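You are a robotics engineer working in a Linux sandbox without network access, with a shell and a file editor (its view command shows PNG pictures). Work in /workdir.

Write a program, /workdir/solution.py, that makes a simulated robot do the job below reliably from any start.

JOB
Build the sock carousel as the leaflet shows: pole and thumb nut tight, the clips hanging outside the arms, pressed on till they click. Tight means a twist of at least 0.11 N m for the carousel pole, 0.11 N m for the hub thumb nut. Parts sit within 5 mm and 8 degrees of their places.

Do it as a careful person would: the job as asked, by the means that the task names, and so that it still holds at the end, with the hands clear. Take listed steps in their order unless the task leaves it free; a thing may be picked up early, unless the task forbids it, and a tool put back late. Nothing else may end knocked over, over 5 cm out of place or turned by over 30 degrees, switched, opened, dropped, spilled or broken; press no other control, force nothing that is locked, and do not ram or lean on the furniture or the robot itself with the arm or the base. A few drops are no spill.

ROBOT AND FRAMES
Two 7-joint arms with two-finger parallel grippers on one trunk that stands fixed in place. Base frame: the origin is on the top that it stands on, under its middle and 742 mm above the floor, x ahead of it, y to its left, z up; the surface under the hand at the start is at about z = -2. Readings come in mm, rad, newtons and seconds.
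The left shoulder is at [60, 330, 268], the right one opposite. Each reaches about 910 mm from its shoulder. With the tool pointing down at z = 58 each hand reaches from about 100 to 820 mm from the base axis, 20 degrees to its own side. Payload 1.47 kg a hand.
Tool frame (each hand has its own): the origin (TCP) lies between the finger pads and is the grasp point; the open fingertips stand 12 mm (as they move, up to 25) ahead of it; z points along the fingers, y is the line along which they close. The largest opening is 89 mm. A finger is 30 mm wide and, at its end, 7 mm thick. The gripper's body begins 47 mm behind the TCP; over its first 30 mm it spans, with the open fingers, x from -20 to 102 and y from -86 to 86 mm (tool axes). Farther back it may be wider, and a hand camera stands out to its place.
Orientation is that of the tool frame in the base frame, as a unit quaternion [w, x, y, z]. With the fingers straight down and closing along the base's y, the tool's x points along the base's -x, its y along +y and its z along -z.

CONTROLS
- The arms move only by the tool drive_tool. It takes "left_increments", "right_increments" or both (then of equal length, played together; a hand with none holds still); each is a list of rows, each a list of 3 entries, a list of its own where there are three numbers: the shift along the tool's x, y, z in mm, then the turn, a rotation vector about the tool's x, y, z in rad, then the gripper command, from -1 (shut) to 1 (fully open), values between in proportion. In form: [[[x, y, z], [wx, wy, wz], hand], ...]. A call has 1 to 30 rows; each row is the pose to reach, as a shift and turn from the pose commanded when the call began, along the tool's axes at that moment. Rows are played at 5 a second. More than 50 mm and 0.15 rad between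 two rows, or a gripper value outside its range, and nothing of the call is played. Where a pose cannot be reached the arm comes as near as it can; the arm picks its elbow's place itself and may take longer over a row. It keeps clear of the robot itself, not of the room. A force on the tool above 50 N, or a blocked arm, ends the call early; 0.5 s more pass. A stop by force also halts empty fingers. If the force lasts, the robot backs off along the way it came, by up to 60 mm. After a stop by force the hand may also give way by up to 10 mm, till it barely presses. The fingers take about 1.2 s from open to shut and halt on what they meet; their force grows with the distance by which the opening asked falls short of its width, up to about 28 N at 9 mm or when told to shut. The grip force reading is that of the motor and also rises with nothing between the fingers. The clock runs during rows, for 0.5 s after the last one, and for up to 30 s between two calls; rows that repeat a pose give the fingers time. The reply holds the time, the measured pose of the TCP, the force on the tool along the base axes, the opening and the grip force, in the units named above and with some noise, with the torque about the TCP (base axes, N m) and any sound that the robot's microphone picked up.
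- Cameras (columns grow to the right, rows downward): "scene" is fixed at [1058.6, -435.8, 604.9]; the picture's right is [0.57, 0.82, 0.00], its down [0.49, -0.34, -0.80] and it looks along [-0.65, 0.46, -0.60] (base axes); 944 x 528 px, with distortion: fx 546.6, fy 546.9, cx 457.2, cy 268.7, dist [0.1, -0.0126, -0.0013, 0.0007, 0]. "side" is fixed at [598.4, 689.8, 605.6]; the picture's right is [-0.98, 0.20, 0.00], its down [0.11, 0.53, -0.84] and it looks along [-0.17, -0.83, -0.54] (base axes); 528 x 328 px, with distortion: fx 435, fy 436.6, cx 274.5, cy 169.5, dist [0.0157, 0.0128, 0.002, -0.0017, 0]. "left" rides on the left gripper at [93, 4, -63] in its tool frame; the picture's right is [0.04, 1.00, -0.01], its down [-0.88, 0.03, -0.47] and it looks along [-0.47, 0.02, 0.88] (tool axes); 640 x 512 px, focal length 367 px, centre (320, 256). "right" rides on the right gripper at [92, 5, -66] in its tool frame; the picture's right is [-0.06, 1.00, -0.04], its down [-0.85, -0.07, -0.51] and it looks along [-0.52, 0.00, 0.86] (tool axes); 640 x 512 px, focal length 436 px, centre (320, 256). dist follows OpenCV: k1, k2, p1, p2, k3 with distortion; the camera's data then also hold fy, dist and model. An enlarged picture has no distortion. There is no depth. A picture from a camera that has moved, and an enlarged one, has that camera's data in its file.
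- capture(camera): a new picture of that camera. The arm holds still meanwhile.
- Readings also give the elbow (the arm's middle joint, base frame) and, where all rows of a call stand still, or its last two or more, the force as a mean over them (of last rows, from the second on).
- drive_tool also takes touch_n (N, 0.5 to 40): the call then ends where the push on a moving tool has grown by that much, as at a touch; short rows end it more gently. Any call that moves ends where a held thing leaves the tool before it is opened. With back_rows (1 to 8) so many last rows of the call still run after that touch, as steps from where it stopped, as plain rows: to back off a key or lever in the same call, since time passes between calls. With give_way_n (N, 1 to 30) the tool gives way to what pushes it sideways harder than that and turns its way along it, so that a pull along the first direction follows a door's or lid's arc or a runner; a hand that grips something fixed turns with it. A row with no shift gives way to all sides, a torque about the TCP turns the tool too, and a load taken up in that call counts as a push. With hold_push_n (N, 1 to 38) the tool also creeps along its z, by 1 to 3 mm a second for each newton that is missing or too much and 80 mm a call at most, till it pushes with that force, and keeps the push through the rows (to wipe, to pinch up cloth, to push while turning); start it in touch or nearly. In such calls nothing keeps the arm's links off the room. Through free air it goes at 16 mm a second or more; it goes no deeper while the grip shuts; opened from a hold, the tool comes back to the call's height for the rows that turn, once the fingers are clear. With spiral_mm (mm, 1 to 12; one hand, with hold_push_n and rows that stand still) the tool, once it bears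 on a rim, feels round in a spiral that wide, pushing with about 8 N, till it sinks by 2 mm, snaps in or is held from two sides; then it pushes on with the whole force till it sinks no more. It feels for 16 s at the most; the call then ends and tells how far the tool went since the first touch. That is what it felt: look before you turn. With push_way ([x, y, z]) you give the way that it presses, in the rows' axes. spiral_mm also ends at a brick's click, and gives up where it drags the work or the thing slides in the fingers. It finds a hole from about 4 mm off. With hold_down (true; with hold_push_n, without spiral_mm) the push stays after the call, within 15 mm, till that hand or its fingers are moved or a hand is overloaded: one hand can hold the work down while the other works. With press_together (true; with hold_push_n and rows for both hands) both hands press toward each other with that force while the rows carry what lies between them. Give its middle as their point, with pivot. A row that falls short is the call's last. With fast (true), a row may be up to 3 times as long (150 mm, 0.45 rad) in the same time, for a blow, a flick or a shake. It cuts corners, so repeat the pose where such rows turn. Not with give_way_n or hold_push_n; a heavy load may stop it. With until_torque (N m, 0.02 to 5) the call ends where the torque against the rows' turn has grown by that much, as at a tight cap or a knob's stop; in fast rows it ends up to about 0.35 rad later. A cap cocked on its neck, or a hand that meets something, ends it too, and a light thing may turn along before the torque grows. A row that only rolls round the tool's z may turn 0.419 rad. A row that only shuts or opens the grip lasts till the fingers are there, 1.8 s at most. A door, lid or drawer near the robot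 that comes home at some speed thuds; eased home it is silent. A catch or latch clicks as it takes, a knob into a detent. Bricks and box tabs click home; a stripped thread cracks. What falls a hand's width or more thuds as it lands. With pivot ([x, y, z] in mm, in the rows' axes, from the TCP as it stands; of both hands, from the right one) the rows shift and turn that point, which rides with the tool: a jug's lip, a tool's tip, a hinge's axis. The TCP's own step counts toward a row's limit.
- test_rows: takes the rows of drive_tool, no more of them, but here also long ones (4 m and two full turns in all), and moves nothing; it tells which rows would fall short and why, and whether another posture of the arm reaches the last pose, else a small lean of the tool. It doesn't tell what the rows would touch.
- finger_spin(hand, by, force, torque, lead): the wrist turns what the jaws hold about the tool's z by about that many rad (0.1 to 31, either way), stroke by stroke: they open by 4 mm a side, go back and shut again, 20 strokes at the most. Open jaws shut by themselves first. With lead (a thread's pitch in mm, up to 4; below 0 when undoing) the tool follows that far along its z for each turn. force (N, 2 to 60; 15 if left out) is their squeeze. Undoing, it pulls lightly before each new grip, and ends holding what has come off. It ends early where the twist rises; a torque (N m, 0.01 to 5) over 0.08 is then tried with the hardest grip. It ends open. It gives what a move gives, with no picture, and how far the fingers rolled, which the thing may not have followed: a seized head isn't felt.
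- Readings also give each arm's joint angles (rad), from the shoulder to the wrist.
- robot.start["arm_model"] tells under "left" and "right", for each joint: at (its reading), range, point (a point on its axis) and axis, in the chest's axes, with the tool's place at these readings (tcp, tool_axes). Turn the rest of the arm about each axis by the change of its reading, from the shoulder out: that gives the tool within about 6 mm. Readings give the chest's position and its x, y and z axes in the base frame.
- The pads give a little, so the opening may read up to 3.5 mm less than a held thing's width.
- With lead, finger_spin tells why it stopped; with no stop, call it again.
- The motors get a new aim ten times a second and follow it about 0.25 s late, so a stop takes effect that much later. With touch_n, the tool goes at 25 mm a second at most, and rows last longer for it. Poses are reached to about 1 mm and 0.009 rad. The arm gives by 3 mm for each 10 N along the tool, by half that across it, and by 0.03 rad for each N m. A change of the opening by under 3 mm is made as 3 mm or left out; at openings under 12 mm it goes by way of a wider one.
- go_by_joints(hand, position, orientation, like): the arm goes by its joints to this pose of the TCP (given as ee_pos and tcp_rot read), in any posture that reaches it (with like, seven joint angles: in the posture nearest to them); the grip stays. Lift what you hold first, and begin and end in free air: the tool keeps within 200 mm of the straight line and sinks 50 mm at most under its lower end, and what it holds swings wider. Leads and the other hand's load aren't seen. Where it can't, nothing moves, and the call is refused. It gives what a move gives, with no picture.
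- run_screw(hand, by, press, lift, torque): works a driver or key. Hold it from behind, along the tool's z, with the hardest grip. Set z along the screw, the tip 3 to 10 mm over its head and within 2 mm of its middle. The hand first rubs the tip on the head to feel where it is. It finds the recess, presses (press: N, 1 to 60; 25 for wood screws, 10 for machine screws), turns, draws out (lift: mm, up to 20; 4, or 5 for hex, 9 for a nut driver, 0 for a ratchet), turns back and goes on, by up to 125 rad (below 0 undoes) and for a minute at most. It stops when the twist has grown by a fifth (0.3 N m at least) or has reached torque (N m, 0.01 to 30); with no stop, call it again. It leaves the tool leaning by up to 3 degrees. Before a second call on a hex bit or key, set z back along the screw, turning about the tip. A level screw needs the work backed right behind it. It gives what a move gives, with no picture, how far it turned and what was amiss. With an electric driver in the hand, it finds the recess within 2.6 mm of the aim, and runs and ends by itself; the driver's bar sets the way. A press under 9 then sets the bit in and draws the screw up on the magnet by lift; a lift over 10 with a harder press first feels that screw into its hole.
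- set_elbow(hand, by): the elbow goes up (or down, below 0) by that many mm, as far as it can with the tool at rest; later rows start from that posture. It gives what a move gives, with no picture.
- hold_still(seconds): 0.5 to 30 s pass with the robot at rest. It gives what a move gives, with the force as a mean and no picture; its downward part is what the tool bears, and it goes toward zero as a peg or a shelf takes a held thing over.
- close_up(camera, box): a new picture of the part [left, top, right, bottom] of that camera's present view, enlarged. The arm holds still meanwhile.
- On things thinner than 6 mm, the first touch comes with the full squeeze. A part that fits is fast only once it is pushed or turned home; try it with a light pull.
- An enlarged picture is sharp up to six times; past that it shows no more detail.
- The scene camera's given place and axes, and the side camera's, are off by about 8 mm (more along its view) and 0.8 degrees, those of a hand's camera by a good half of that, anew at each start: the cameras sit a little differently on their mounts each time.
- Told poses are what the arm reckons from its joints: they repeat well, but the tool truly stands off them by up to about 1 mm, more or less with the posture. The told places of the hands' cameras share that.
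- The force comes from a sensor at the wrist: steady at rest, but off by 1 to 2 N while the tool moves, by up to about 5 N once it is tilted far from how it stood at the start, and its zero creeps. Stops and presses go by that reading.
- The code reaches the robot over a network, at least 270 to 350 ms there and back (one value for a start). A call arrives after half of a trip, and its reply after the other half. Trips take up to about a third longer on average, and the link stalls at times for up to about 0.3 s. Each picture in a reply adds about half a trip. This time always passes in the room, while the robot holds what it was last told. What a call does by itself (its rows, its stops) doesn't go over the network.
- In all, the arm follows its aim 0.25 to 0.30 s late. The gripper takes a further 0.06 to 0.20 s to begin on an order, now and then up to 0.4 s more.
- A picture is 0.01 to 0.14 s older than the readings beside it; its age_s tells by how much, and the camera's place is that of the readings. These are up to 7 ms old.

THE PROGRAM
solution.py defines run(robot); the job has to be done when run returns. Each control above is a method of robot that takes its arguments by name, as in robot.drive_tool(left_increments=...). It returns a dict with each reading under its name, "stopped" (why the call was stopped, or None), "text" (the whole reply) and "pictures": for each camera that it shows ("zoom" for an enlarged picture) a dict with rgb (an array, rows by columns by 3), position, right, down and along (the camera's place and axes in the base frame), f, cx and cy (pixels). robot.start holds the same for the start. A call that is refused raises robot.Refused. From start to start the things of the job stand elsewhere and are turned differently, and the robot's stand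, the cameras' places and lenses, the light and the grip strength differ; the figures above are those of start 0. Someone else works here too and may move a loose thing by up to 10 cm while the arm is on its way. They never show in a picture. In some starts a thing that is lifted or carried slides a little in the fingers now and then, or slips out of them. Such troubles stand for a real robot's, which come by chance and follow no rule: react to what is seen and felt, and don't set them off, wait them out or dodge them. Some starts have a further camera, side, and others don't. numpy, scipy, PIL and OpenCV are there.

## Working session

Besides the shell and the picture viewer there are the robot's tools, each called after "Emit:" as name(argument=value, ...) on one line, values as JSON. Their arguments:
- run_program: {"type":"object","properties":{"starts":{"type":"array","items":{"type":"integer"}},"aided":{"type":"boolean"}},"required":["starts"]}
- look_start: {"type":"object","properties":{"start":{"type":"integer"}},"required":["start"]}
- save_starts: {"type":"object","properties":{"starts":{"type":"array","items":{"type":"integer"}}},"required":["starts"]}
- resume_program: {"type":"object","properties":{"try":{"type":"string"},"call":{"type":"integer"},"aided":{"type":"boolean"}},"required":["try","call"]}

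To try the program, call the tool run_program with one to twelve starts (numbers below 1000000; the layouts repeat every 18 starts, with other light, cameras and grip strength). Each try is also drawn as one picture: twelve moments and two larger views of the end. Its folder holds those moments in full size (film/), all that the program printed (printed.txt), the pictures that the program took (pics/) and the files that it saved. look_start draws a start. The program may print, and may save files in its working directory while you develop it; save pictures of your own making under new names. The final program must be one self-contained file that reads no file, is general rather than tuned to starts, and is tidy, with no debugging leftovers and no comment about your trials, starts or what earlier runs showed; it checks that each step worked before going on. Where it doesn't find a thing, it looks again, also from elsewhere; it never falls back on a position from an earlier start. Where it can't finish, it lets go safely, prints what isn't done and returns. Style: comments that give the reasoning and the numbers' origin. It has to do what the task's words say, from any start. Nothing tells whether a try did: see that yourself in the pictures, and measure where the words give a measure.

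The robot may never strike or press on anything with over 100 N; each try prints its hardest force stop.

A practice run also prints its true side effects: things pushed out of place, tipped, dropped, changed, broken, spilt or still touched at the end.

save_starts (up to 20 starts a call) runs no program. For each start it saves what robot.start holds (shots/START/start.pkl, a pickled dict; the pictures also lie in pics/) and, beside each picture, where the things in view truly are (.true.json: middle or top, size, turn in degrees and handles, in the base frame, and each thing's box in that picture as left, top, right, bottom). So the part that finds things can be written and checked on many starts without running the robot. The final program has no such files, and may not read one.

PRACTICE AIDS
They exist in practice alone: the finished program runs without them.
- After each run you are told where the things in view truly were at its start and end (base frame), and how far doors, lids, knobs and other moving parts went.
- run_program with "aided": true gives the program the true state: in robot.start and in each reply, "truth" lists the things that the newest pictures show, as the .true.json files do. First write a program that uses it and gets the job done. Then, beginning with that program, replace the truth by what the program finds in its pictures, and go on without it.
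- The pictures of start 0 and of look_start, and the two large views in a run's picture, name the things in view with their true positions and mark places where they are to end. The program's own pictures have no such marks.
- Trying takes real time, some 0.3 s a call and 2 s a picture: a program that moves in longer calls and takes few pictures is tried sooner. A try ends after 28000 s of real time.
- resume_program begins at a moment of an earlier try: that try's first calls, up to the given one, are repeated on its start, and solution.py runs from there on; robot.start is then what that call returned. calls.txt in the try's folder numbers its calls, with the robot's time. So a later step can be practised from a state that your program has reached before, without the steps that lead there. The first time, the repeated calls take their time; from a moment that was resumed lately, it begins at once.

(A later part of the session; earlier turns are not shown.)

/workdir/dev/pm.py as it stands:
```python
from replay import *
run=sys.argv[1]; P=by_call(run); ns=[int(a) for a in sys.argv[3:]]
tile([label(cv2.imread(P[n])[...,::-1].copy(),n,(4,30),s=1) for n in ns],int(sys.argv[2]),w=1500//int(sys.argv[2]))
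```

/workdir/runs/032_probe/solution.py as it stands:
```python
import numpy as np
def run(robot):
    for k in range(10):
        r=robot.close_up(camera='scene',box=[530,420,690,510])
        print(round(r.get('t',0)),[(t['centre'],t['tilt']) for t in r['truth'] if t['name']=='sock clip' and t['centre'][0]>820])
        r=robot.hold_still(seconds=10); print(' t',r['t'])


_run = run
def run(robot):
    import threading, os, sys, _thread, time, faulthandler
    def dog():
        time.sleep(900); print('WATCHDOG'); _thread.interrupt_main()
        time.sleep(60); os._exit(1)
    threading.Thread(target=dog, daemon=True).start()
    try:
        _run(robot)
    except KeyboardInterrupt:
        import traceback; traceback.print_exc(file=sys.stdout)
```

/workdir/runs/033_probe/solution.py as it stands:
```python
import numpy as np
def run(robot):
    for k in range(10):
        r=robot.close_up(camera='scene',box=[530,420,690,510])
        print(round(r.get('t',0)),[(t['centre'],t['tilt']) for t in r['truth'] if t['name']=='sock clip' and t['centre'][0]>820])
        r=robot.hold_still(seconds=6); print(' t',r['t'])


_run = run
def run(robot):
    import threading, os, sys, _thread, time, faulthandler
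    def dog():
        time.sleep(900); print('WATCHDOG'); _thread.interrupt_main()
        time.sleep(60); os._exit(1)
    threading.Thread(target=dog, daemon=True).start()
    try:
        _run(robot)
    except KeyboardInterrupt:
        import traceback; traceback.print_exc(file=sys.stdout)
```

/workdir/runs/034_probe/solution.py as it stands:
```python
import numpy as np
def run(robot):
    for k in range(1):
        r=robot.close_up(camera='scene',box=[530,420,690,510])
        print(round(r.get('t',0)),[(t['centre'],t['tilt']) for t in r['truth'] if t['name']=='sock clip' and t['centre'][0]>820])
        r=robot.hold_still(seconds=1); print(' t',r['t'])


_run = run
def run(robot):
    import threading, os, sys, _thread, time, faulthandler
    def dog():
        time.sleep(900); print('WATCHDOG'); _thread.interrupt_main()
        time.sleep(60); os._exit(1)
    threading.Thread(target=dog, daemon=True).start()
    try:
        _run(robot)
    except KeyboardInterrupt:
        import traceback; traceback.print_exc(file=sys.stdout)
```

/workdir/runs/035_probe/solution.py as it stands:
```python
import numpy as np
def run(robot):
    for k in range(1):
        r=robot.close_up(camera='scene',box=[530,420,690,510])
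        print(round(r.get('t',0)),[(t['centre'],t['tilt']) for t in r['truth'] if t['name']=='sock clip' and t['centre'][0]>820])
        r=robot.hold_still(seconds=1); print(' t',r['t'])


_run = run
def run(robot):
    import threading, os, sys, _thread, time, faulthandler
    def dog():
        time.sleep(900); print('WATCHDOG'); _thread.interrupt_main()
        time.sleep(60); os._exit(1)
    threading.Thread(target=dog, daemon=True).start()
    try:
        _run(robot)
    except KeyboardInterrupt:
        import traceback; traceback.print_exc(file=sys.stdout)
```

```bash
cd /workdir && grep -n "not on its seat" solution.py; grep -n "    def \|^def \|^class " solution.py | sed -n 1,260p
```

```text
1965:        raise Trouble(f"the {kind.name} is not on its seat")
28:def unit(v):
33:def norm(v):
37:def rot(vec):
41:def rotvec(R):
45:def pose(R=None, p=(0, 0, 0)):
53:def shift(x=0.0, y=0.0, z=0.0):
57:def turn(axis, angle):
61:def inv(T):
65:def apply(T, points):
69:def frame(p, z, x):
79:def heading(angle, elevation=0.0):
84:def azimuth(v):
88:def wrap(angle, period=2 * np.pi):
92:def apart(A, B):
97:def close_to(A, B, distance, angle):
101:def between(A, B, t):
106:def nudged(T, step):
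116:class Solid:
119:    def __init__(self, T, half, round_=False, fillet=0.0, hole=False):
125:    def placed(self, T):
128:    def scaled(self, s):
131:    def distance(self, points):
140:    def hides(self, points, eye, grow=0.0):
154:    def balls(self, largest, spacing=1.5):
166:def box(x, y, z, fillet=0.0, hole=False):
172:def rod(diameter, z, fillet=0.0, hole=False):
176:def placed(solids, T):
180:def carried(balls, poses):
189:def room(balls, solids, enough=20.0):
204:def room_between(a, b):
235:def tip_reach(gap):
241:def finger_solids(gap):
253:def palm_solids(camera):
259:class Chain:
262:    def __init__(self, model, chest):
274:    def links(self, Q):
285:    def tcp(self, Q):
288:    def to_wrist(self, tools):
292:    def balls(self, Q):
299:    def solve(self, goals, Q, relax=0.0, steps=24, margin=0.1):
330:    def postures(self, goals):
351:    def strain(self, q):
362:class View:
365:    def __init__(self, picture, fix=None, white=1.0, blockers=()):
375:    def eye(self):
378:    def project(self, points):
382:    def px_per_mm(self, point):
385:    def ray(self, pixels):
389:    def contains(self, pixels, border=0):
392:    def shows(self, points, others=(), border=0):
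397:    def sample(self, pixels, level=0):
408:    def clear_at(self, pixels):
417:def grey_point(views):
424:def hidden(points, eye, solids, grow=0.0):
441:class Shape:
445:    def __init__(self, solids, pitch, colour=None):
456:    def edge_samples(owner, s, pitch):
459:        def spread(length, least, thinning=6):
480:    def contour(self, eye):
491:    def visible(self, view, T, others=()):
506:class Edges:
509:    def __init__(self, view, shape, T, reach, visible):
543:    def weights(self):
547:def align(terms, sigma, reaches, slack=None):
582:def about(T, pivot):
588:def narrowing(first, last):
593:def fit(views, shape, T, first=3.0, last=0.4, sigma=(10, 10, 10, 0.3, 0.3, 0.3), others=(), slack=None):
599:def edge_counts(views, shape, T, within, others):
612:def support(views, shape, T, within=0.5, others=()):
616:def overlap(shape, T, solids):
622:def best_fit(views, shape, guesses, first, last, others=(), sigma=(10, 10, 10, 0.3, 0.3, 0.3), mated=False):
638:def level_map(views, colour, origin, cells, step, least):
662:def stencil(outline, angle, step):
673:def spots(views, colour, size, levels, around, radius, most, step=2.0, least=2):
705:def ramp(x, low, high):
712:def wooden(rgb):
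717:def orange(rgb):
722:def teal(rgb):
726:def grey(rgb):
731:def pale(rgb):
735:def dark(rgb):
746:def lie(size, heights, middle, depth, ups, along=EX, turns=(0, 180), slopes=(0,)):
752:class Kind:
758:    def __init__(self, name, count, scale, solids, colour, pinches, lies, round_=False, pitch=2.0, proof=0.5):
772:    def twins(self, T):
776:    def give_up(self, grasp):
780:    def grasps_on(self, pinch, cost):
809:def hub_solids():
814:def base_solids():
819:def make_kinds(scale):
851:class Part:
856:    def __init__(self, kind, T, state="loose"):
861:    def middle(self):
864:    def solids(self):
872:def board_solids():
881:def leaflet_solid():
886:def turns_with_hub(part):
890:class Scene:
893:    def __init__(self):
901:    def solids(self, without=()):
906:    def obstacles(self):
912:    def built(self):
915:    def wheel(self):
919:    def having(self, name, *states):
922:    def lacks(self, name):
925:    def strike_off(self, part):
935:class Trouble(Exception):
939:class Missing(Trouble):
943:class Hand:
946:    def __init__(self, robot, name, scene):
961:    def read(self, reply):
969:    def call(self, control, **arguments):
982:    def tare(self):
986:    def release(self, state):
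993:    def solids(self, T=None, gap=None):
997:    def load_solids(self):
1000:    def balls(self, gap, fine=False):
1014:    def travel_balls(self):
1018:    def whole_body(self, q=None):
1022:    def room_from(self, solids, Q):
1026:    def clearance(self, Q, solids, tool=None, other=None, at_work=False):
1043:    def plan(self, goal, margin=18.0):
1048:        def rooms(Q):
1053:        def headway(a, b):
1067:        def straightened(path):
1101:    def send(self, q):
1108:    def joint_move(self, q, splits=3):
1128:    def go(self, q):
1138:    def effort(self, q):
1141:    def reachable(self, poses):
1149:    def rest_posture(self):
1153:    def rest(self):
1158:    def drive(self, rows, **options):
1161:    def still(self, count=1):
1164:    def take_aim(self):
1167:    def slide(self, T, step=30.0, bearing=False, **options):
1185:    def jaws(self, gap):
1191:    def view(self, picture):
1195:    def snap(self, point=None, radius=None):
1205:    def viewing_poses(self, point, way, distance, rolls=8):
1212:    def look_round(self, point, distance, count, elevation=65, radius=None, without=(), roll=False):
1221:        def worth(option):
1237:class Watcher:
1240:    def __init__(self, robot, name):
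1244:    def snap(self, point, radius, hand):
1256:def zoom_box(pixel, radius, size):
1279:def raised(hand, tools, lift):
1287:def stations(hand, grasps, poses, solids, lift, play=PLAY):
1325:def shy_stations(hand, grasps, poses, solids, lift, play=PLAY):
1337:def best_of_each(found):
1342:def lever(grasp):
1347:def batches(kind, longest=np.inf):
1352:def beside_grasp(giver, kind, held, grasps):
1368:def meeting(giver, held, grasp):
1385:def passing(giver, kind, held, finals, builder):
1406:def nearest_views(views, point, count=4):
1412:def mean_likeness(views, colour, points):
1417:def overview(hand):
1440:def find_leaflet(views, beside, within):
1448:def unburied(shape, T, solids):
1453:def right_way_up(kind, views, T, within, others):
1458:def fit_steep(kind, views, spot, poses, within, others):
1466:def recognise(kind, views, table, around, radius, most, within, others=()):
1488:def colour_guesses(shape, views, point):
1493:    def cover(R, at):
1508:def recognise_leaning(scene, kind, views, level, around, radius):
1521:def seen_alone(kind, view, point):
1527:def orange_discs(scene, views):
1529:    def vote(point):
1536:def calibrate(hand, views, point):
1550:    def misses(x):
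1556:    def moved(x):
1559:    def term(view):
1562:    def move_cameras(x):
1585:def find_base(scene, views):
1594:def refine_camera(hand, views, things):
1597:    def term(view, k):
1609:def measure_fixtures(hand, views):
1630:def vacant(scene, kind, T, without=()):
1635:def find_parts(scene, views, around, radius, level, doubt=0.0):
1643:    def admit(kind, found, bar):
1658:def tour(hand, stops=((-300, -40), (-300, 130), (330, 30), (150, 40), (-60, 40)), distance=350, elevation=68):
1664:def place_watcher(watcher, hand):
1681:def survey(hand):
1717:def levelled(T):
1721:def free_seats(scene, kind):
1731:def misfit(kind, seat, T):
1738:def on_seat(kind, seat, T):
1743:def adopt(scene, kind, T):
1755:def close_views(hand, point, radius, without, nearest=230):
1766:def inspect(hand, part):
1791:def search(hand, name, thorough):
1815:def carousel_terms(scene, views, place, hiding=()):
1821:def agreement(scene, views, hiding=()):
1828:def refit_carousel(scene, views, sigma, first, slack=None, hiding=()):
1832:    def place(part, x):
1840:def find_turn(scene, views, hiding=()):
1847:        def evidence(part, count, within, cover):
1864:def find_carousel(hand, views):
1881:def swing_arms(scene, views):
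1894:def measure_carousel(hand):
1932:def fit_on_seat(kind, views, seat, others, likely=()):
1948:def find_hanging(scene, views, seat):
1958:def check_seat(scene, views, part):
1977:def look_at_load(hand):
1982:def check_hold(hand, views, slack=None):
1995:    def fitted(guess, first, sigma, anchors=()):
1996:        def place(x):
2005:    def best_about(guess, angles):
2026:def back_off(hand, why):
2032:def line_up(hand):
2052:def approach(station, T):
2059:def grasp_now(hand):
2063:def by_corners(station):
2067:def seize(station, part):
2097:def withdraw(hand, opening):
2102:def let_go(hand, state, wider=PLAY + 1):
2107:def take_to_shift(hand, part, goal):
2118:def seat_stations(hand, part, grasps):
2123:    def rated(station):
2133:def final_grasps(hand, part):
2142:def straight_on(hand, part, play=PLAY, longest=LEVER):
2155:def first_grasp(hand, part):
2191:def next_part(hand, name):
2194:    def unready(part):
2198:    def ease_of(part):
2207:def leave_edge(hand):
2222:def pick_up(hand, part):
2242:def hand_over(giver, builder):
2265:def clear_spots(hand):
2281:def set_down(hand, elsewhere=False):
2309:def clicked(hand):
2313:def yielding(hand, lean=0.0):
2320:def push(hand, floor, limit, arm=None):
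2343:def ease(hand):
2348:def leave_on(hand, state):
2358:def seated_tool(hand):
2363:def higher(hand, T, q):
2371:def come_over(station, T):
2384:def held_far_out(hand):
2388:def arrive(hand):
2403:def sinks_in(hand, level):
2418:def feel_in(hand, tries):
2452:def press_clip(hand):
2470:def put_on(hand):
2488:def from_above(hand, part, T, width, play, rolls):
2497:def unwedge(hand, arm):
2509:def press_home(hand, part):
2533:def screw_tight(hand, part):
2549:    def roll_back():
2574:def tighten(hand, width):
2602:def stands_safe(scene, clip):
2609:def steady(hand, clip):
2627:def prepare(hand):
2653:def advance(hand, name, setbacks):
2670:def recover(hand):
2681:def add_part(hand, name):
2702:def unfitted(scene):
2707:def build(hand):
2732:def run(robot):
```

```bash
cd /workdir && sed -n 2305,2490p solution.py; sed -n 1928,2050p solution.py
```

```text
TRIES = [[(0, 0)], [(0, 0), (1, 0), (-1, 0)], [(0, 0), (0, 1), (0, -1)], [(1, 1), (-1, -1), (1, -1), (-1, 1)],
         [(2, 0), (-2, 0), (3, 0), (-3, 0)], [(0, 2), (0, -2), (2, 1), (-2, -1), (2, -1), (-2, 1)]]


def clicked(hand):
    return "snap" in hand.heard or "click" in hand.heard


def yielding(hand, lean=0.0):
    """The shift that takes the sideways force off, or all but lean times the push. The base stands loose and
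    tips at 3.5 N sideways at the hub's height, and the arm yields about 0.25 mm to a newton."""
    force = hand.force - hand.zero
    return shift(*0.25 * (force + lean * force[2])[:2])


def push(hand, floor, limit, arm=None):
    """Lowers the tool step by step until it bears with limit N, is down to the height floor, or something clicks.
    arm is the pose of the carousel's arm if the push is on its end."""
    start = before = hand.T
    for _ in range(45):
        load, aside = (hand.force - hand.zero)[2], yielding(hand)
        if load > limit or hand.T[2, 3] < floor or clicked(hand):
            return
        if arm is not None:
            # The pin lies 38 mm outside the base's rim and 225 mm over it: a push that leans in by 0.16 points
            # at the rim and can't tip the carousel. Sideways the arm swings in its socket, so keep it straight.
            astray = np.clip((hand.T - start)[:3, 3] @ arm[:3, 1], -1.5, 1.5)
            aside = shift(*-0.2 * astray * arm[:2, 1]) @ yielding(hand, -0.16 * arm[:3, 0])
        # Against something firm the push grows by 1.5 to 3 N for each millimetre.
        down = np.clip((limit - load) / 2 + 0.5, 1.2, 3)
        # A peg that is sliding in would meet its socket's bottom with a knock at that pace.
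        if arm is None and load > 5 and (before - hand.T)[2, 3] > 0.8:
            down = min(down, 1.6)
        before = hand.T
        if hand.slide(shift(z=-down) @ aside @ hand.aim, bearing=True)["stopped"]:
            return


def ease(hand):
    """Takes the push off without leaving the spot."""
    hand.slide(hand.T, 5, bearing=True)


def leave_on(hand, state):
    """Lets the part go on its seat. An arm that has given way under the push follows the tool back,
    and a finger that stayed in touch over or under it would drag the hub round as it leaves."""
    for _ in range(5 if hand.load.kind.name == "arm" else 1):
        ease(hand)
        if (hand.force - hand.zero)[2] < 2:
            break
    let_go(hand, state, 24 if abs(hand.T[2, 1]) > 0.95 else PLAY + 1)


def seated_tool(hand):
    """The tool's pose at which the held part is down on its seat."""
    return levelled(hand.load.parent.T @ hand.load.seat) @ inv(hand.hold)


def higher(hand, T, q):
    """The pose BACK over T, if the arm gets there freely from its posture q at T; or None."""
    above = raised(hand, T, BACK)
    (up,), (reached,) = hand.chain.solve(above, [q])
    free = hand.clearance(np.linspace(q, up, 3), hand.scene.obstacles())
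    return above if reached and np.abs(up - q).max() < 0.5 and free.min() > min(free[0] - 1, 18) else None


def come_over(station, T):
    """Travels to the pose T over the carousel. Joint moves stray by some millimetres,
    so they begin and end well above it, and the hand goes straight from there."""
    hand = station.hand
    above = higher(hand, hand.aim, hand.q)
    if above is not None and hand.room_from([s for part in hand.scene.built() for s in part.solids()], hand.q)[0] < 25:
        hand.slide(above, 20)
    above = higher(hand, T, hand.chain.solve(T, [station.q])[0][0])
    approach(station, T if above is None else above)
    if above is not None:
        hand.slide(T, 20)


def held_far_out(hand):
    return lever(grasp_now(hand)) > hand.load.lever + 3


def arrive(hand):
    """Brings the part high over a free seat. Tells whether it is held so that it can go on one."""
    scene, part = hand.scene, hand.load
    for _ in range(4):
        found = seat_stations(hand, part, [grasp_now(hand)])
        if not found or held_far_out(hand):
            return False
        part.parent, part.seat = free_seats(scene, part.kind)[0][found[0].target]
        come_over(found[0], shift(z=JOINTS[part.kind.name].entry + HOVER) @ found[0].tool)
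        line_up(hand)
        if close_to(seated_tool(hand), found[0].tool, 6, 0.15):
            return True
    raise Trouble(f"the {part.kind.name} and its seat don't keep still")


def sinks_in(hand, level):
    """Lowers the held part on to what is under it, toward the tool's level when seated. Tells whether it goes in."""
    joint, tight = JOINTS[hand.load.kind.name], hand.load.kind.name == "arm"
    # Half way in, its peg holds an arm. To push on would swing the arm in the fingers and wedge it.
    floor, inside = level + (7 if tight else 0.5), joint.inside * hand.scene.scale
    hand.tare()
    push(hand, floor, joint.feel)
    height = hand.T[2, 3] - level
    if height > inside or not tight:
        return height < inside
    # A peg that stands on the rim sinks no more under a harder push.
    push(hand, floor, 16)
    return hand.T[2, 3] - level < max(9.5, height - 1)


def feel_in(hand, tries):
    """Lines the part up close over its seat and lowers it. Where it lands on a rim, it is raised
    and tried a little aside. Tells whether it is in."""
    joint, scale = JOINTS[hand.load.kind.name], hand.scene.scale
    height = joint.entry * scale
    for _ in range(3):
        tool = seated_tool(hand)
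        hand.slide(shift(z=height + 6) @ tool, 10)
        if not line_up(hand):
            back_off(hand, f"the {hand.load.kind.name} can't be made out in the fingers")
        if close_to(tool, seated_tool(hand), 2.5, 0.1):
            break
        # The hub has spun or the part has slid, so the way to the seat may no longer be free.
        if not close_to(tool, seated_tool(hand), 10, 0.2):
            hand.slide(shift(z=HOVER) @ hand.aim, 10)
            if not arrive(hand):
                raise Trouble(f"the {hand.load.kind.name} can no longer go on")
    tool = seated_tool(hand)
    axes = frame(tool[:3, 3], EZ, (tool @ (hand.mount - hand.hold))[:3, 3])[:3, :2] * joint.capture
    for offset in tries:
        for over in (3.5, 2):
            hand.slide(shift(*axes @ offset + (height + over) * EZ) @ tool)
        if hand.T[2, 3] - tool[2, 3] > max(height, joint.entry * scale) + 4.5:
            back_off(hand, f"something is in the way of the {hand.load.kind.name}")
        inside = sinks_in(hand, tool[2, 3])
        height = hand.T[2, 3] - tool[2, 3]
        if inside:
            return True
        ease(hand)
        hand.slide(shift(z=3) @ hand.aim)
    hand.slide(shift(z=joint.entry * scale + 3 - height) @ hand.aim, 10)
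    return False


def press_clip(hand):
    """Presses the held clip on its pin, and by it swings the arm into the middle of its socket's play."""
    arm = hand.load.parent
    # The arm's end gives by 5 mm under the full push, and it follows the tool back.
    push(hand, seated_tool(hand)[2, 3] - 8, FIRM - 3, arm.T)
    for _ in range(3):
        ease(hand)
    spot, straight = hand.aim, levelled(arm.parent.T @ arm.seat)
    if not clicked(hand):
        # Beside the pin it would fall once it is let go. On the pin, it resists a light pull outward.
        hand.slide(shift(*3 * straight[:2, 0], 1) @ spot, bearing=True)
        if (hand.zero - hand.force) @ straight[:3, 0] < 1:
            back_off(hand, "the clip is not on its pin")
    swing = azimuth(apply(inv(straight), (spot @ hand.hold)[:3, 3]))
    hand.slide(straight @ turn(EZ, -np.clip(swing, -0.1, 0.1)) @ inv(straight) @ spot, 2, bearing=True)
    arm.T = straight


def put_on(hand):
    """Carries the part to a free seat and sets it on; or passes it on, if it isn't held right for that."""
    part, name = hand.load, hand.load.kind.name
    check_hold(hand, [look_at_load(hand)])
    if part.tries < 2 and held_far_out(hand) and seat_stations(hand, part, [grasp_now(hand)]):
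        # It is the right way up, so it only has to lie where the fingers get nearer to its peg.
        set_down(hand, elsewhere=True)
        return
    if not arrive(hand):
        hand_over(hand, hand)
        return
    if not any(feel_in(hand, tries) for tries in TRIES):
        back_off(hand, f"the {name} does not find its way on")
    if name == "clip":
        press_clip(hand)
    leave_on(hand, "fast" if name in ("hub", "cover") or (name == "clip" and clicked(hand)) else "set")


def from_above(hand, part, T, width, play, rolls):
    """The stations for fingers that point straight down, with their tips at T."""
    grasps = [Grasp(shift(z=tip_reach(width)) @ turn(EX, np.pi) @ turn(EZ, roll * DEG), width, 0) for roll in rolls]
        if agreement(scene, [view]) > 0.45:
            watcher.whole.T = view.T


def fit_on_seat(kind, views, seat, others, likely=()):
    """The support and the pose of a part that is somewhere on its way down to the seat."""
    entry = JOINTS[kind.name].entry
    guesses = [*likely] + [shift(z=z) @ seat for z in np.linspace(0, entry, int(entry / 4) + 2)]
    if kind.name == "hub":
        guesses += [seat @ turn(EZ, angle * DEG) for angle in (15, 30, 45)]
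    if kind.name == "arm":
        # It has play to the sides, and half way in it may droop.
        guesses += [seat @ turn(EZ, angle * DEG) for angle in (-4, 4)]
        guesses += [shift(z=z) @ seat @ turn(EY, angle * DEG) for z, angle in ((6, 5), (9, 8), (11, 12))]
    if kind.name == "pole":
        # Until it is screwed on, it leans by a few degrees.
        guesses += [shift(z=4) @ seat @ turn(heading(angle * DEG), lean * DEG) for angle in range(0, 360, 45) for lean in (1.5, 4)]
    return best_fit(views, kind.shape, guesses, 3, 0.5, others, (3, 3, 3, 0.05, 0.05, 0.1), True)


def find_hanging(scene, views, seat):
    """An arm that tips out of its socket may stay hooked on the hub's edge by its peg. This adds it as a loose part."""
    kind = scene.kinds["arm"]
    guesses = [seat @ turn(EZ, aside * DEG) @ shift(x, 0, z) @ turn(EY, droop * DEG)
               for aside in (-8, 0, 8) for x, z, droop in ((7, 10, 35), (10, 9, 55), (12, 7, 75), (12, 4, 90))]
    sure, T = best_fit(views, kind.shape, guesses, 4, 0.5, scene.solids())
    if sure > kind.proof + 0.1 and scene.lacks("arm") and vacant(scene, kind, T):
        scene.parts.append(Part(kind, T))


def check_seat(scene, views, part):
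    """Sees whether a part is down in its place, still stands high on it, or isn't there."""
    kind, seat = part.kind, part.parent.T @ part.seat
    sure, T = fit_on_seat(kind, views, seat, scene.solids([part]), [part.T])
    height, aside, angle = misfit(kind, seat, T)
    if sure < 0.8 * kind.proof or not on_seat(kind, seat, T):
        scene.strike_off(part)
        raise Trouble(f"the {kind.name} is not on its seat")
    part.T = T
    if part.state == "fast":
        # Within the 5 mm and 8 degrees that the job allows. The shiny pole's height is the least sure.
        if height > (4.5 if kind.name == "pole" else 2.5) or aside > 5 or angle > 7 * DEG:
            part.state = "loose" if kind.name in ("hub", "cover") else "set"
            raise Trouble(f"the {kind.name} is not right down")
        part.state, part.T = "fitted", frame(seat[:3, 3], EZ, T[:3, 0]) if kind.round else seat
        if kind.round:
            refit_carousel(scene, views, (5, 5, 1, 0.03, 0.03, 0.2), 2)


def look_at_load(hand):
    shape = hand.load.kind.shape
    return hand.snap(apply(hand.T @ hand.hold, shape.middle), shape.size / 2 + 18)


def check_hold(hand, views, slack=None):
    """Sees how the part sits in the fingers. The pads fix it across the jaws, but it may have slid or
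    swung between them. The first of the views is the hand's own. With slack, the cameras are held
    to the carousel, so that the part is measured against that. Returns the pictures' support."""
    kind, others, before = hand.load.kind, hand.scene.solids(), hand.T @ hand.hold
    pads, end = apply(hand.T, (tip_reach(hand.gap) - 6) * EZ), before[:3, 3]
    sight = unit(end - views[0].eye)
    pads = frame(pads, np.cross(np.cross(hand.T[:3, 1], sight), hand.T[:3, 1]), np.cross(hand.T[:3, 1], sight))
    # A shift along the line of sight or a swing toward the camera shows only from another side.
    second = any(norm(np.cross(sight, unit(end - view.eye))) > 0.35 and len(kind.shape.visible(view, before, others)[0]) > 14
                 for view in views[1:])
    small = (0.6, 0.6, 0.6, 0.01, 0.02, 0.01) if second else (0.6, 0.6, 0.04, 0.005, 0.001, 0.005)

    def fitted(guess, first, sigma, anchors=()):
        def place(x):
            return nudged(pads, x) @ inv(pads) @ guess

        terms = [(view, kind.shape, place, others) for view in views]
        T = place(align([*terms, *anchors], sigma, narrowing(first, 0.3), slack if anchors else None))
        met, total = edge_counts(views, kind.shape, T, 0.35, others)
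        # Of poses that fit alike, the one that has moved least is the likeliest.
        return met / total - 0.004 * norm(apply(T - before, kind.shape.core)).mean(), total - met, T

    def best_about(guess, angles):
        return max((fitted(pads @ shift(x, 0, z) @ turn(EY, angle * DEG) @ inv(pads) @ guess, 3.5, (4, 0.6, 4, 0.01, 0.16, 0.01))
                    for x, z in ((0, 0), (5, 0), (-5, 0), (0, 5), (0, -5)) for angle in angles), key=lambda found: found[0])

    sure, missed, T = fitted(before, 1.8, small)
    slid = best_about(before, (0, -10, 10))
    if sure < 0.25 and slid[0] < 0.5:
        slid = best_about(best_about(before, range(-70, 71, 10))[2], (0, -5, 5))
    # One picture alone can mislead, so then a slide needs more proof.
    has_slid = slid[0] > max(sure + (0.07 if second else 0.25), 0.4) and slid[1] < missed - (2 if second else 8)
    if has_slid:
        sure, _, T = slid
    if slack:
        hiding = placed(kind.solids, T)
        sure, _, T = fitted(T, 1.0, small, carousel_terms(hand.scene, views, lambda part, x: part.T, hiding))
    # Against a background of its own colour the part can't be made out; then it is taken to sit as it did.
    if sure > 0.3:
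        hand.hold = inv(hand.T) @ T
    return sure


def back_off(hand, why):
    """Lifts the held part away from its seat and gives the step up."""
    hand.slide(shift(z=HOVER) @ hand.aim, 10)
    raise Trouble(why)


def line_up(hand):
    """Measures the held part and the carousel in the same pictures, so that the cameras'
    and the arm's errors cancel. Tells whether the part showed more than by chance."""
    scene, hiding = hand.scene, hand.load_solids()
    own, point = look_at_load(hand), (hand.T @ hand.hold)[:3, 3] - 10 * EZ
    slack = {own: 0.3, **{watcher.snap(point, 75, hand): 1.0 for watcher in scene.watchers}}
    if not scene.having("nut", "fitted"):
        find_turn(scene, list(slack), hiding)
    refit_carousel(scene, list(slack), (FIXED, FIXED, FIXED, 0.003, 0.003, 0.03), 2.5, slack, hiding)
    shares = {view: agreement(scene, [view], hiding) for view in slack}
    if max(shares.values()) < 0.33:
        back_off(hand, "the carousel has been moved")
    slack = {view: give for view, give in slack.items() if view is own or shares[view] > 0.35}
    return check_hold(hand, list(slack), slack) > 0.14


# --------------------------------------------------------------------------
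# Taking, passing and setting down parts.
# --------------------------------------------------------------------------
```

```bash
cd /workdir && awk '$1>=1030 && $1<=1200' runs/042_start206/calls.txt | cut -c1-100 | paste - - - | column -t -s$'\t' | cut -c1-200; ls runs/042_start206/pics | grep png | sort -n | awk -F_ '$1>=880 && $1<=1260' | tr '\n' ' '
```

```text
889_zoom.png 891_zoom.png 893_zoom.png 896_zoom.png 900_zoom.png 904_zoom.png 907_zoom.png 913_zoom.png 917_zoom.png 918_zoom.png 920_zoom.png 921_zoom.png 946_zoom.png 948_zoom.png 950_zoom.png 952_zoom.png 954_zoom.png 956_zoom.png 959_zoom.png 965_zoom.png 969_zoom.png 970_zoom.png 972_zoom.png 973_zoom.png 993_zoom.png 995_zoom.png 997_zoom.png 999_zoom.png 1001_zoom.png 1003_zoom.png 1006_zoom.png 1012_zoom.png 1015_zoom.png 1016_zoom.png 1018_zoom.png 1019_zoom.png 1041_zoom.png 1044_zoom.png 1046_zoom.png 1048_zoom.png 1050_zoom.png 1052_zoom.png 1055_zoom.png 1061_zoom.png 1065_zoom.png 1066_zoom.png 1068_zoom.png 1069_zoom.png 1091_zoom.png 1093_zoom.png 1095_zoom.png 1098_zoom.png 1100_zoom.png 1104_zoom.png 1107_zoom.png 1113_zoom.png 1117_zoom.png 1118_zoom.png 1120_zoom.png 1121_zoom.png 1142_zoom.png 1144_zoom.png 1146_zoom.png 1149_zoom.png 1153_zoom.png 1155_zoom.png 1158_zoom.png 1164_zoom.png 1170_zoom.png 1171_zoom.png 1173_zoom.png 1174_zoom.png 1219_zoom.png 1221_zoom.png 1223_zoom.png 1225_zoom.png 1227_zoom.png 1229_zoom.png 1231_right.png 1233_right.png 1235_right.png 1237_right.png 1239_right.png 1242_right.png 1244_right.png 1246_right.png 1248_right.png 1250_right.png 1252_right.png 1254_right.png 1256_right.png 1258_right.png 1260_right.png bash: column: command not found
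```

```bash
cd /workdir && awk '$1>=1060 && $1<=1200' runs/042_start206/calls.txt | cut -c1-60 | paste - - - - ; ./py dev/pm.py 042_start206 4 1158 1164 1170 1171 1173 1174 1219 1221 1223 1225 1227 1229
```

```text
1060 2001.2 s close_up	1061 2001.7 s close_up	1062 2004.0 s drive_tool	1063 2005.1 s drive_tool
1064 2006.2 s drive_tool	1065 2007.2 s drive_tool	1066 2008.3 s drive_tool	1067 2009.4 s drive_tool
1068 2010.5 s drive_tool	1069 2011.6 s drive_tool	1070 2012.7 s drive_tool	1071 2013.8 s drive_tool
1072 2014.8 s drive_tool	1073 2015.9 s drive_tool	1074 2017.6 s drive_tool	1075 2018.7 s drive_tool
1076 2019.7 s drive_tool	1077 2020.8 s drive_tool	1078 2021.9 s drive_tool	1079 2023.4 s drive_tool
1080 2025.2 s drive_tool	1081 2027.3 s go_by_joints	1082 2027.7 s close_up	1083 2029.9 s go_by_joints
1084 2030.3 s close_up	1085 2034.6 s go_by_joints	1086 2035.0 s close_up	1087 2043.3 s go_by_joints
1088 2044.6 s go_by_joints	1089 2045.0 s close_up	1090 2047.9 s go_by_joints	1091 2050.8 s go_by_joints
1092 2053.0 s go_by_joints	1093 2053.4 s close_up	1094 2055.4 s go_by_joints	1095 2055.8 s close_up
1096 2060.5 s drive_tool	1097 2061.9 s go_by_joints	1098 2062.3 s close_up	1099 2064.3 s drive_tool
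1100 2066.2 s drive_tool	1101 2067.7 s drive_tool	1102 2069.8 s drive_tool	1103 2071.7 s drive_tool
1104 2072.0 s close_up	1105 2074.3 s go_by_joints	1106 2076.8 s go_by_joints	1107 2079.2 s go_by_joints
1108 2080.8 s drive_tool	1109 2081.1 s close_up	1110 2081.7 s close_up	1111 2084.4 s drive_tool
1112 2084.8 s close_up	1113 2085.3 s close_up	1114 2087.9 s drive_tool	1115 2089.0 s drive_tool
1116 2090.1 s drive_tool	1117 2091.1 s drive_tool	1118 2092.2 s drive_tool	1119 2093.3 s drive_tool
1120 2094.4 s drive_tool	1121 2095.5 s drive_tool	1122 2096.6 s drive_tool	1123 2097.6 s drive_tool
1124 2098.7 s drive_tool	1125 2099.8 s drive_tool	1126 2100.8 s drive_tool	1127 2101.9 s drive_tool
1128 2103.0 s drive_tool	1129 2104.7 s drive_tool	1130 2105.8 s drive_tool	1131 2106.9 s drive_tool
1132 2108.0 s drive_tool	1133 2109.2 s drive_tool	1134 2110.3 s drive_tool	1135 2111.6 s drive_tool
1136 2113.3 s drive_tool	1137 2114.8 s go_by_joints	1138 2116.5 s drive_tool	1139 2118.1 s drive_tool
1140 2119.2 s drive_tool	1141 2120.3 s drive_tool	1142 2121.4 s drive_tool	1143 2122.5 s drive_tool
1144 2123.6 s drive_tool	1145 2124.7 s drive_tool	1146 2125.8 s drive_tool	1147 2126.9 s drive_tool
1148 2127.9 s drive_tool	1149 2129.0 s drive_tool	1150 2130.1 s drive_tool	1151 2131.1 s drive_tool
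1152 2132.2 s drive_tool	1153 2133.3 s drive_tool	1154 2134.4 s drive_tool	1155 2136.7 s drive_tool
1156 2138.4 s drive_tool	1157 2140.4 s go_by_joints	1158 2140.8 s close_up	1159 2143.1 s go_by_joints
1160 2143.5 s close_up	1161 2147.8 s go_by_joints	1162 2148.2 s close_up	1163 2154.2 s go_by_joints
1164 2154.5 s close_up	1165 2157.7 s go_by_joints	1166 2158.0 s close_up	1167 2161.1 s go_by_joints
1168 2161.7 s close_up	1169 2169.0 s go_by_joints	1170 2169.3 s capture	1171 2174.4 s go_by_joints
1172 2174.8 s capture	1173 2177.6 s go_by_joints	1174 2178.0 s capture	1175 2180.6 s go_by_joints
1176 2181.0 s capture	1177 2182.9 s go_by_joints	1178 2183.2 s capture	1179 2186.3 s go_by_joints
1180 2186.6 s capture	1181 2188.8 s go_by_joints	1182 2189.2 s capture	1183 2193.3 s go_by_joints
1184 2193.7 s capture	1185 2196.9 s go_by_joints	1186 2197.2 s capture	1187 2200.9 s go_by_joints
1188 2201.2 s capture	1189 2205.5 s go_by_joints	1190 2205.8 s capture	1191 2209.6 s go_by_joints
1192 2210.0 s capture	1193 2213.4 s go_by_joints	1194 2213.8 s capture	1195 2217.4 s go_by_joints
1196 2217.7 s capture	1197 2220.5 s go_by_joints	1198 2220.9 s capture	1199 2222.8 s go_by_joints
1200 2223.2 s capture			Traceback (most recent call last):
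  File "/workdir/dev/pm.py", line 3, in <module>
    tile([label(cv2.imread(P[n])[...,::-1].copy(),n,(4,30),s=1) for n in ns],int(sys.argv[2]),w=1500//int(sys.argv[2]))
                           ~^^^
KeyError: 1171
```

View /workdir/dev/m1.png

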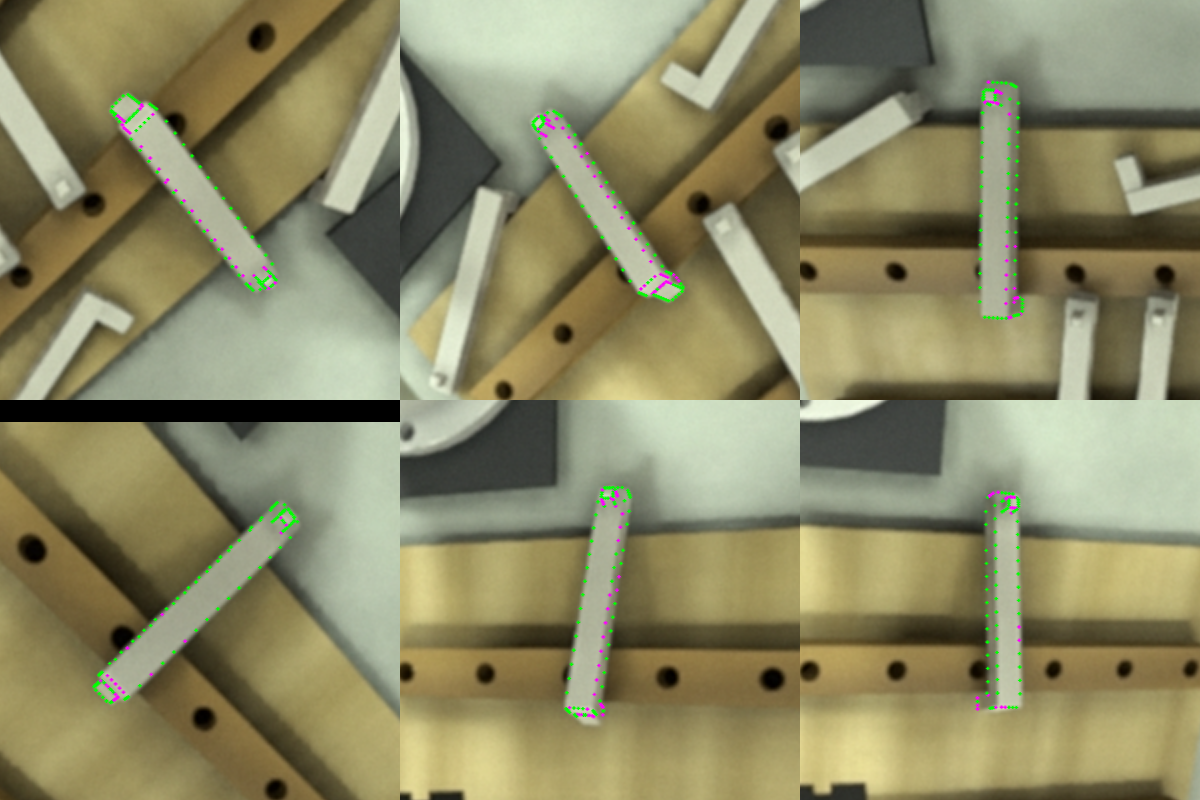

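```bash
cd /workdir && ./py dev/pm.py 042_start206 4 1098 1104 1109 1110 1112 1113 1158 1160 1162 1060 1061 1082; sed -n 2488,2532p solution.py; sed -n 2650,2748p solution.py
```

```text
def from_above(hand, part, T, width, play, rolls):
    """The stations for fingers that point straight down, with their tips at T."""
    grasps = [Grasp(shift(z=tip_reach(width)) @ turn(EX, np.pi) @ turn(EZ, roll * DEG), width, 0) for roll in rolls]
    found = stations(hand, grasps, [T], hand.scene.solids(hand.scene.built()), LIFT, play)
    if not found:
        raise Trouble(f"the hand can't get over the {part.kind.name}")
    return found


def unwedge(hand, arm):
    """An arm that droops in its socket jams there. This takes it again and turns it level about its peg."""
    seat = levelled(arm.parent.T @ arm.seat)
    goal = shift(z=(arm.T - seat)[2, 3]) @ seat
    take_to_shift(hand, arm, goal)
    hand.tare()
    for share in (0.25, 0.5, 0.75, 1):
        hand.slide(yielding(hand) @ between(arm.T, goal, share) @ inv(hand.hold), bearing=True)
    push(hand, seated_tool(hand)[2, 3] + 7, 16)
    leave_on(hand, "set")


def press_home(hand, part):
    """Presses an arm or a clip down with the shut fingers, over its peg or pin."""
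    scale, seat = hand.scene.scale, levelled(part.parent.T @ part.seat)
    if part.kind.name == "arm":
        if part.T[2, 0] < -0.1:
            unwedge(hand, part)
        # 7 mm out from the peg, the 30 mm wide fingers still cover it and miss the spindle.
        station, arm = from_above(hand, part, seat @ shift(7, 0, 10 * scale), 0, 0, (0, 180))[0], None
    else:
        station, arm = from_above(hand, part, seat @ shift(z=13 * scale), 0, 0, (90, 270))[0], seat
    approach(station, shift(z=LIFT) @ station.tool)
    hand.jaws(0)
    for over in (12, 4):
        hand.slide(shift(z=np.clip((part.T - seat)[2, 3], 0, 16) + over) @ station.tool, 15)
    hand.tare()
    push(hand, station.tool[2, 3] - 8, FIRM, arm)
    firm = clicked(hand) or (hand.force - hand.zero)[2] > FIRM
    ease(hand)
    hand.slide(shift(z=LIFT) @ hand.aim, 15)
    if not firm:
        raise Trouble(f"the fingers missed the {part.kind.name}")
    part.state = "fast"


    raise Trouble("a part can't be laid down")


def advance(hand, name, setbacks):
    """Takes the next step toward one more fitted part of this kind, from however things stand."""
    scene = hand.scene
    if scene.having(name, "fast"):
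        measure_carousel(hand)
    elif scene.having(name, "set"):
        (screw_tight if name in ("pole", "nut") else press_home)(hand, scene.having(name, "set")[0])
    elif hand.load is not None:
        put_on(hand)
    elif hand.other.load is not None:
        hand_over(hand.other, hand)
    elif scene.having(name, "loose") and (scene.sought == name or not scene.lacks(name)):
        pick_up(hand, next_part(hand, name))
    else:
        search(hand, name, setbacks > 2)


def recover(hand):
    """After a setback: looks at the carousel again. A held part that keeps making trouble is laid down, to be taken anew."""
    for each in (hand, hand.other):
        if each.load is not None:
            each.load.tries += 1
            if each.load.tries % 3 == 0:
                set_down(each)
    hand.other.rest()
    measure_carousel(hand)


def add_part(hand, name):
    """Fits one more part of this kind. A part takes about six steps;
    twelve setbacks with one are the limit, and a search in vain counts as four."""
    wanted, setbacks, upset = len(hand.scene.having(name, "fitted")) + 1, 0, False
    for _ in range(70):
        try:
            if upset:
                recover(hand)
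            else:
                advance(hand, name, setbacks)
            upset = False
        except (Trouble, hand.robot.Refused) as trouble:
            print(f"Setback: {trouble}.")
            setbacks, upset = setbacks + (4 if isinstance(trouble, Missing) else 1), True
            if setbacks > 12:
                raise
        if len(hand.scene.having(name, "fitted")) >= wanted:
            return
    raise Trouble(f"the {name} gets no nearer to its place")


def unfitted(scene):
    """The names of the parts that are still to be fitted, in the leaflet's order."""
    return [name for name in JOINTS for _ in range(scene.kinds[name].count - len(scene.having(name, "fitted")))]


def build(hand):
    scene = hand.scene
    for attempt in range(3):
        try:
            hand = survey(hand)
            measure_carousel(hand)
            break
        except Trouble as trouble:
            print(f"Setback: {trouble}.")
            if attempt == 2:
                raise
    prepare(hand)
    tried = False
    # There are sixteen parts, and a few may have to be fitted twice.
    for _ in range(22):
        if not unfitted(scene):
            if tried:
                return
            # Pressing on the arms' ends may have worked a thread loose, and a twist on the nut tries both.
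            scene.having("nut")[0].state, tried = "set", True
        name = unfitted(scene)[0]
        add_part(hand, name)
    raise Trouble("parts keep coming off")


def run(robot):
    scene = Scene()
    right, left = Hand(robot, "right", scene), Hand(robot, "left", scene)
    right.other, left.other = left, right
    try:
        build(right)
        print("The carousel is built.")
    except Exception as trouble:
        # Whatever has gone wrong, the hands are still to let go safely and leave.
        print(f"Not finished: {trouble}. Not fitted: {', '.join(unfitted(scene))}.")
    for hand in (right, left):
        try:
            if hand.load is not None:
                set_down(hand)
            hand.rest()
        except (Trouble, robot.Refused) as trouble:
            print(f"The {hand.name} hand stays where it is: {trouble}.")
```

View /workdir/dev/m1.png

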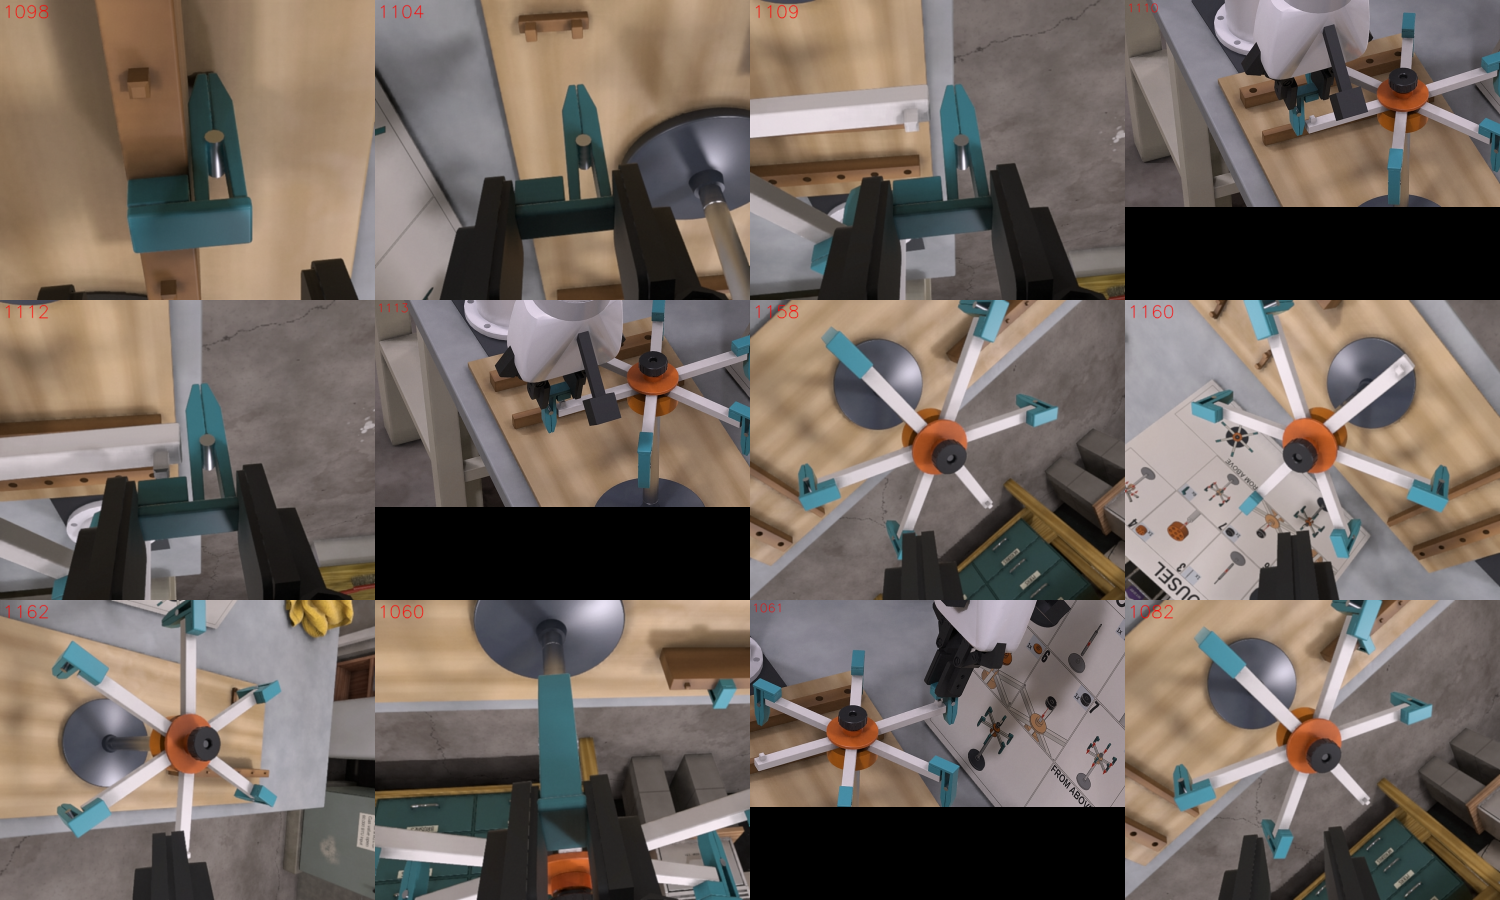

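```bash
cd /workdir && ./py - <<'E'
import cv2, numpy as np
ims=[]
for s in (191,193,194,195,198,201,202,203,204,205,207):
    im=cv2.imread(f'runs/042_start{s}/film.png')[600:1000]
    im=cv2.resize(im,(960,300),interpolation=cv2.INTER_AREA)
    cv2.putText(im,str(s),(4,26),0,0.9,(0,0,255),2)
    ims.append(im)
import glob,os,re
last=[]
for s in (191,193,194,195,198,201,202,203,204,205,207):
    fs=sorted(glob.glob(f'runs/042_start{s}/pics/*.png'),key=lambda f:int(os.path.basename(f).split('_')[0]))
    im=cv2.imread(fs[-2]); h,w=im.shape[:2]; k=min(400/w,320/h)
    im=cv2.resize(im,(int(w*k),int(h*k)),interpolation=cv2.INTER_AREA)
    c=np.zeros((320,400,3),np.uint8); c[:im.shape[0],:im.shape[1]]=im
    cv2.putText(c,str(s),(4,26),0,0.9,(0,0,255),2); last.append(c)
last.append(np.zeros_like(last[0]))
cv2.imwrite('dev/end042.png',np.vstack([np.hstack(last[i:i+4]) for i in (0,4,8)]))
E
for s in 191 193 194 195 198 201 202 203 204 205 206 207; do cmp solution.py runs/042_start$s/solution.py; done; echo compared; grep -n "open(\|truth\|pickle\|imwrite\|imread" solution.py; python3 -m py_compile solution.py && echo compiles
```

```text
compared
compiles
```

View /workdir/dev/end042.png

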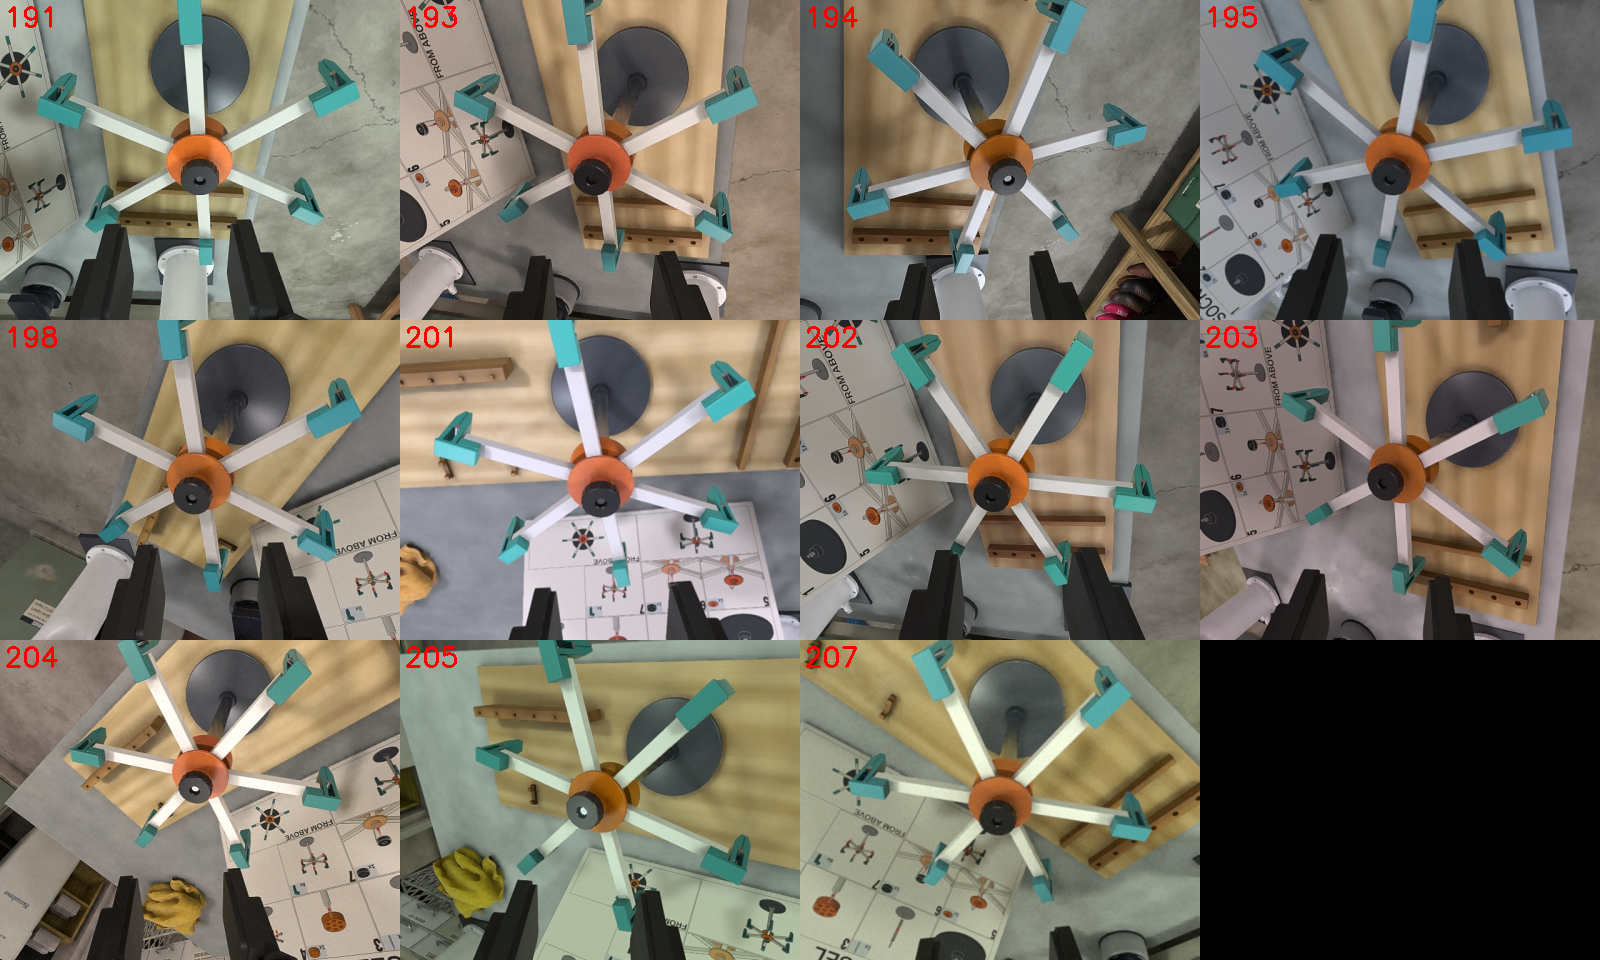

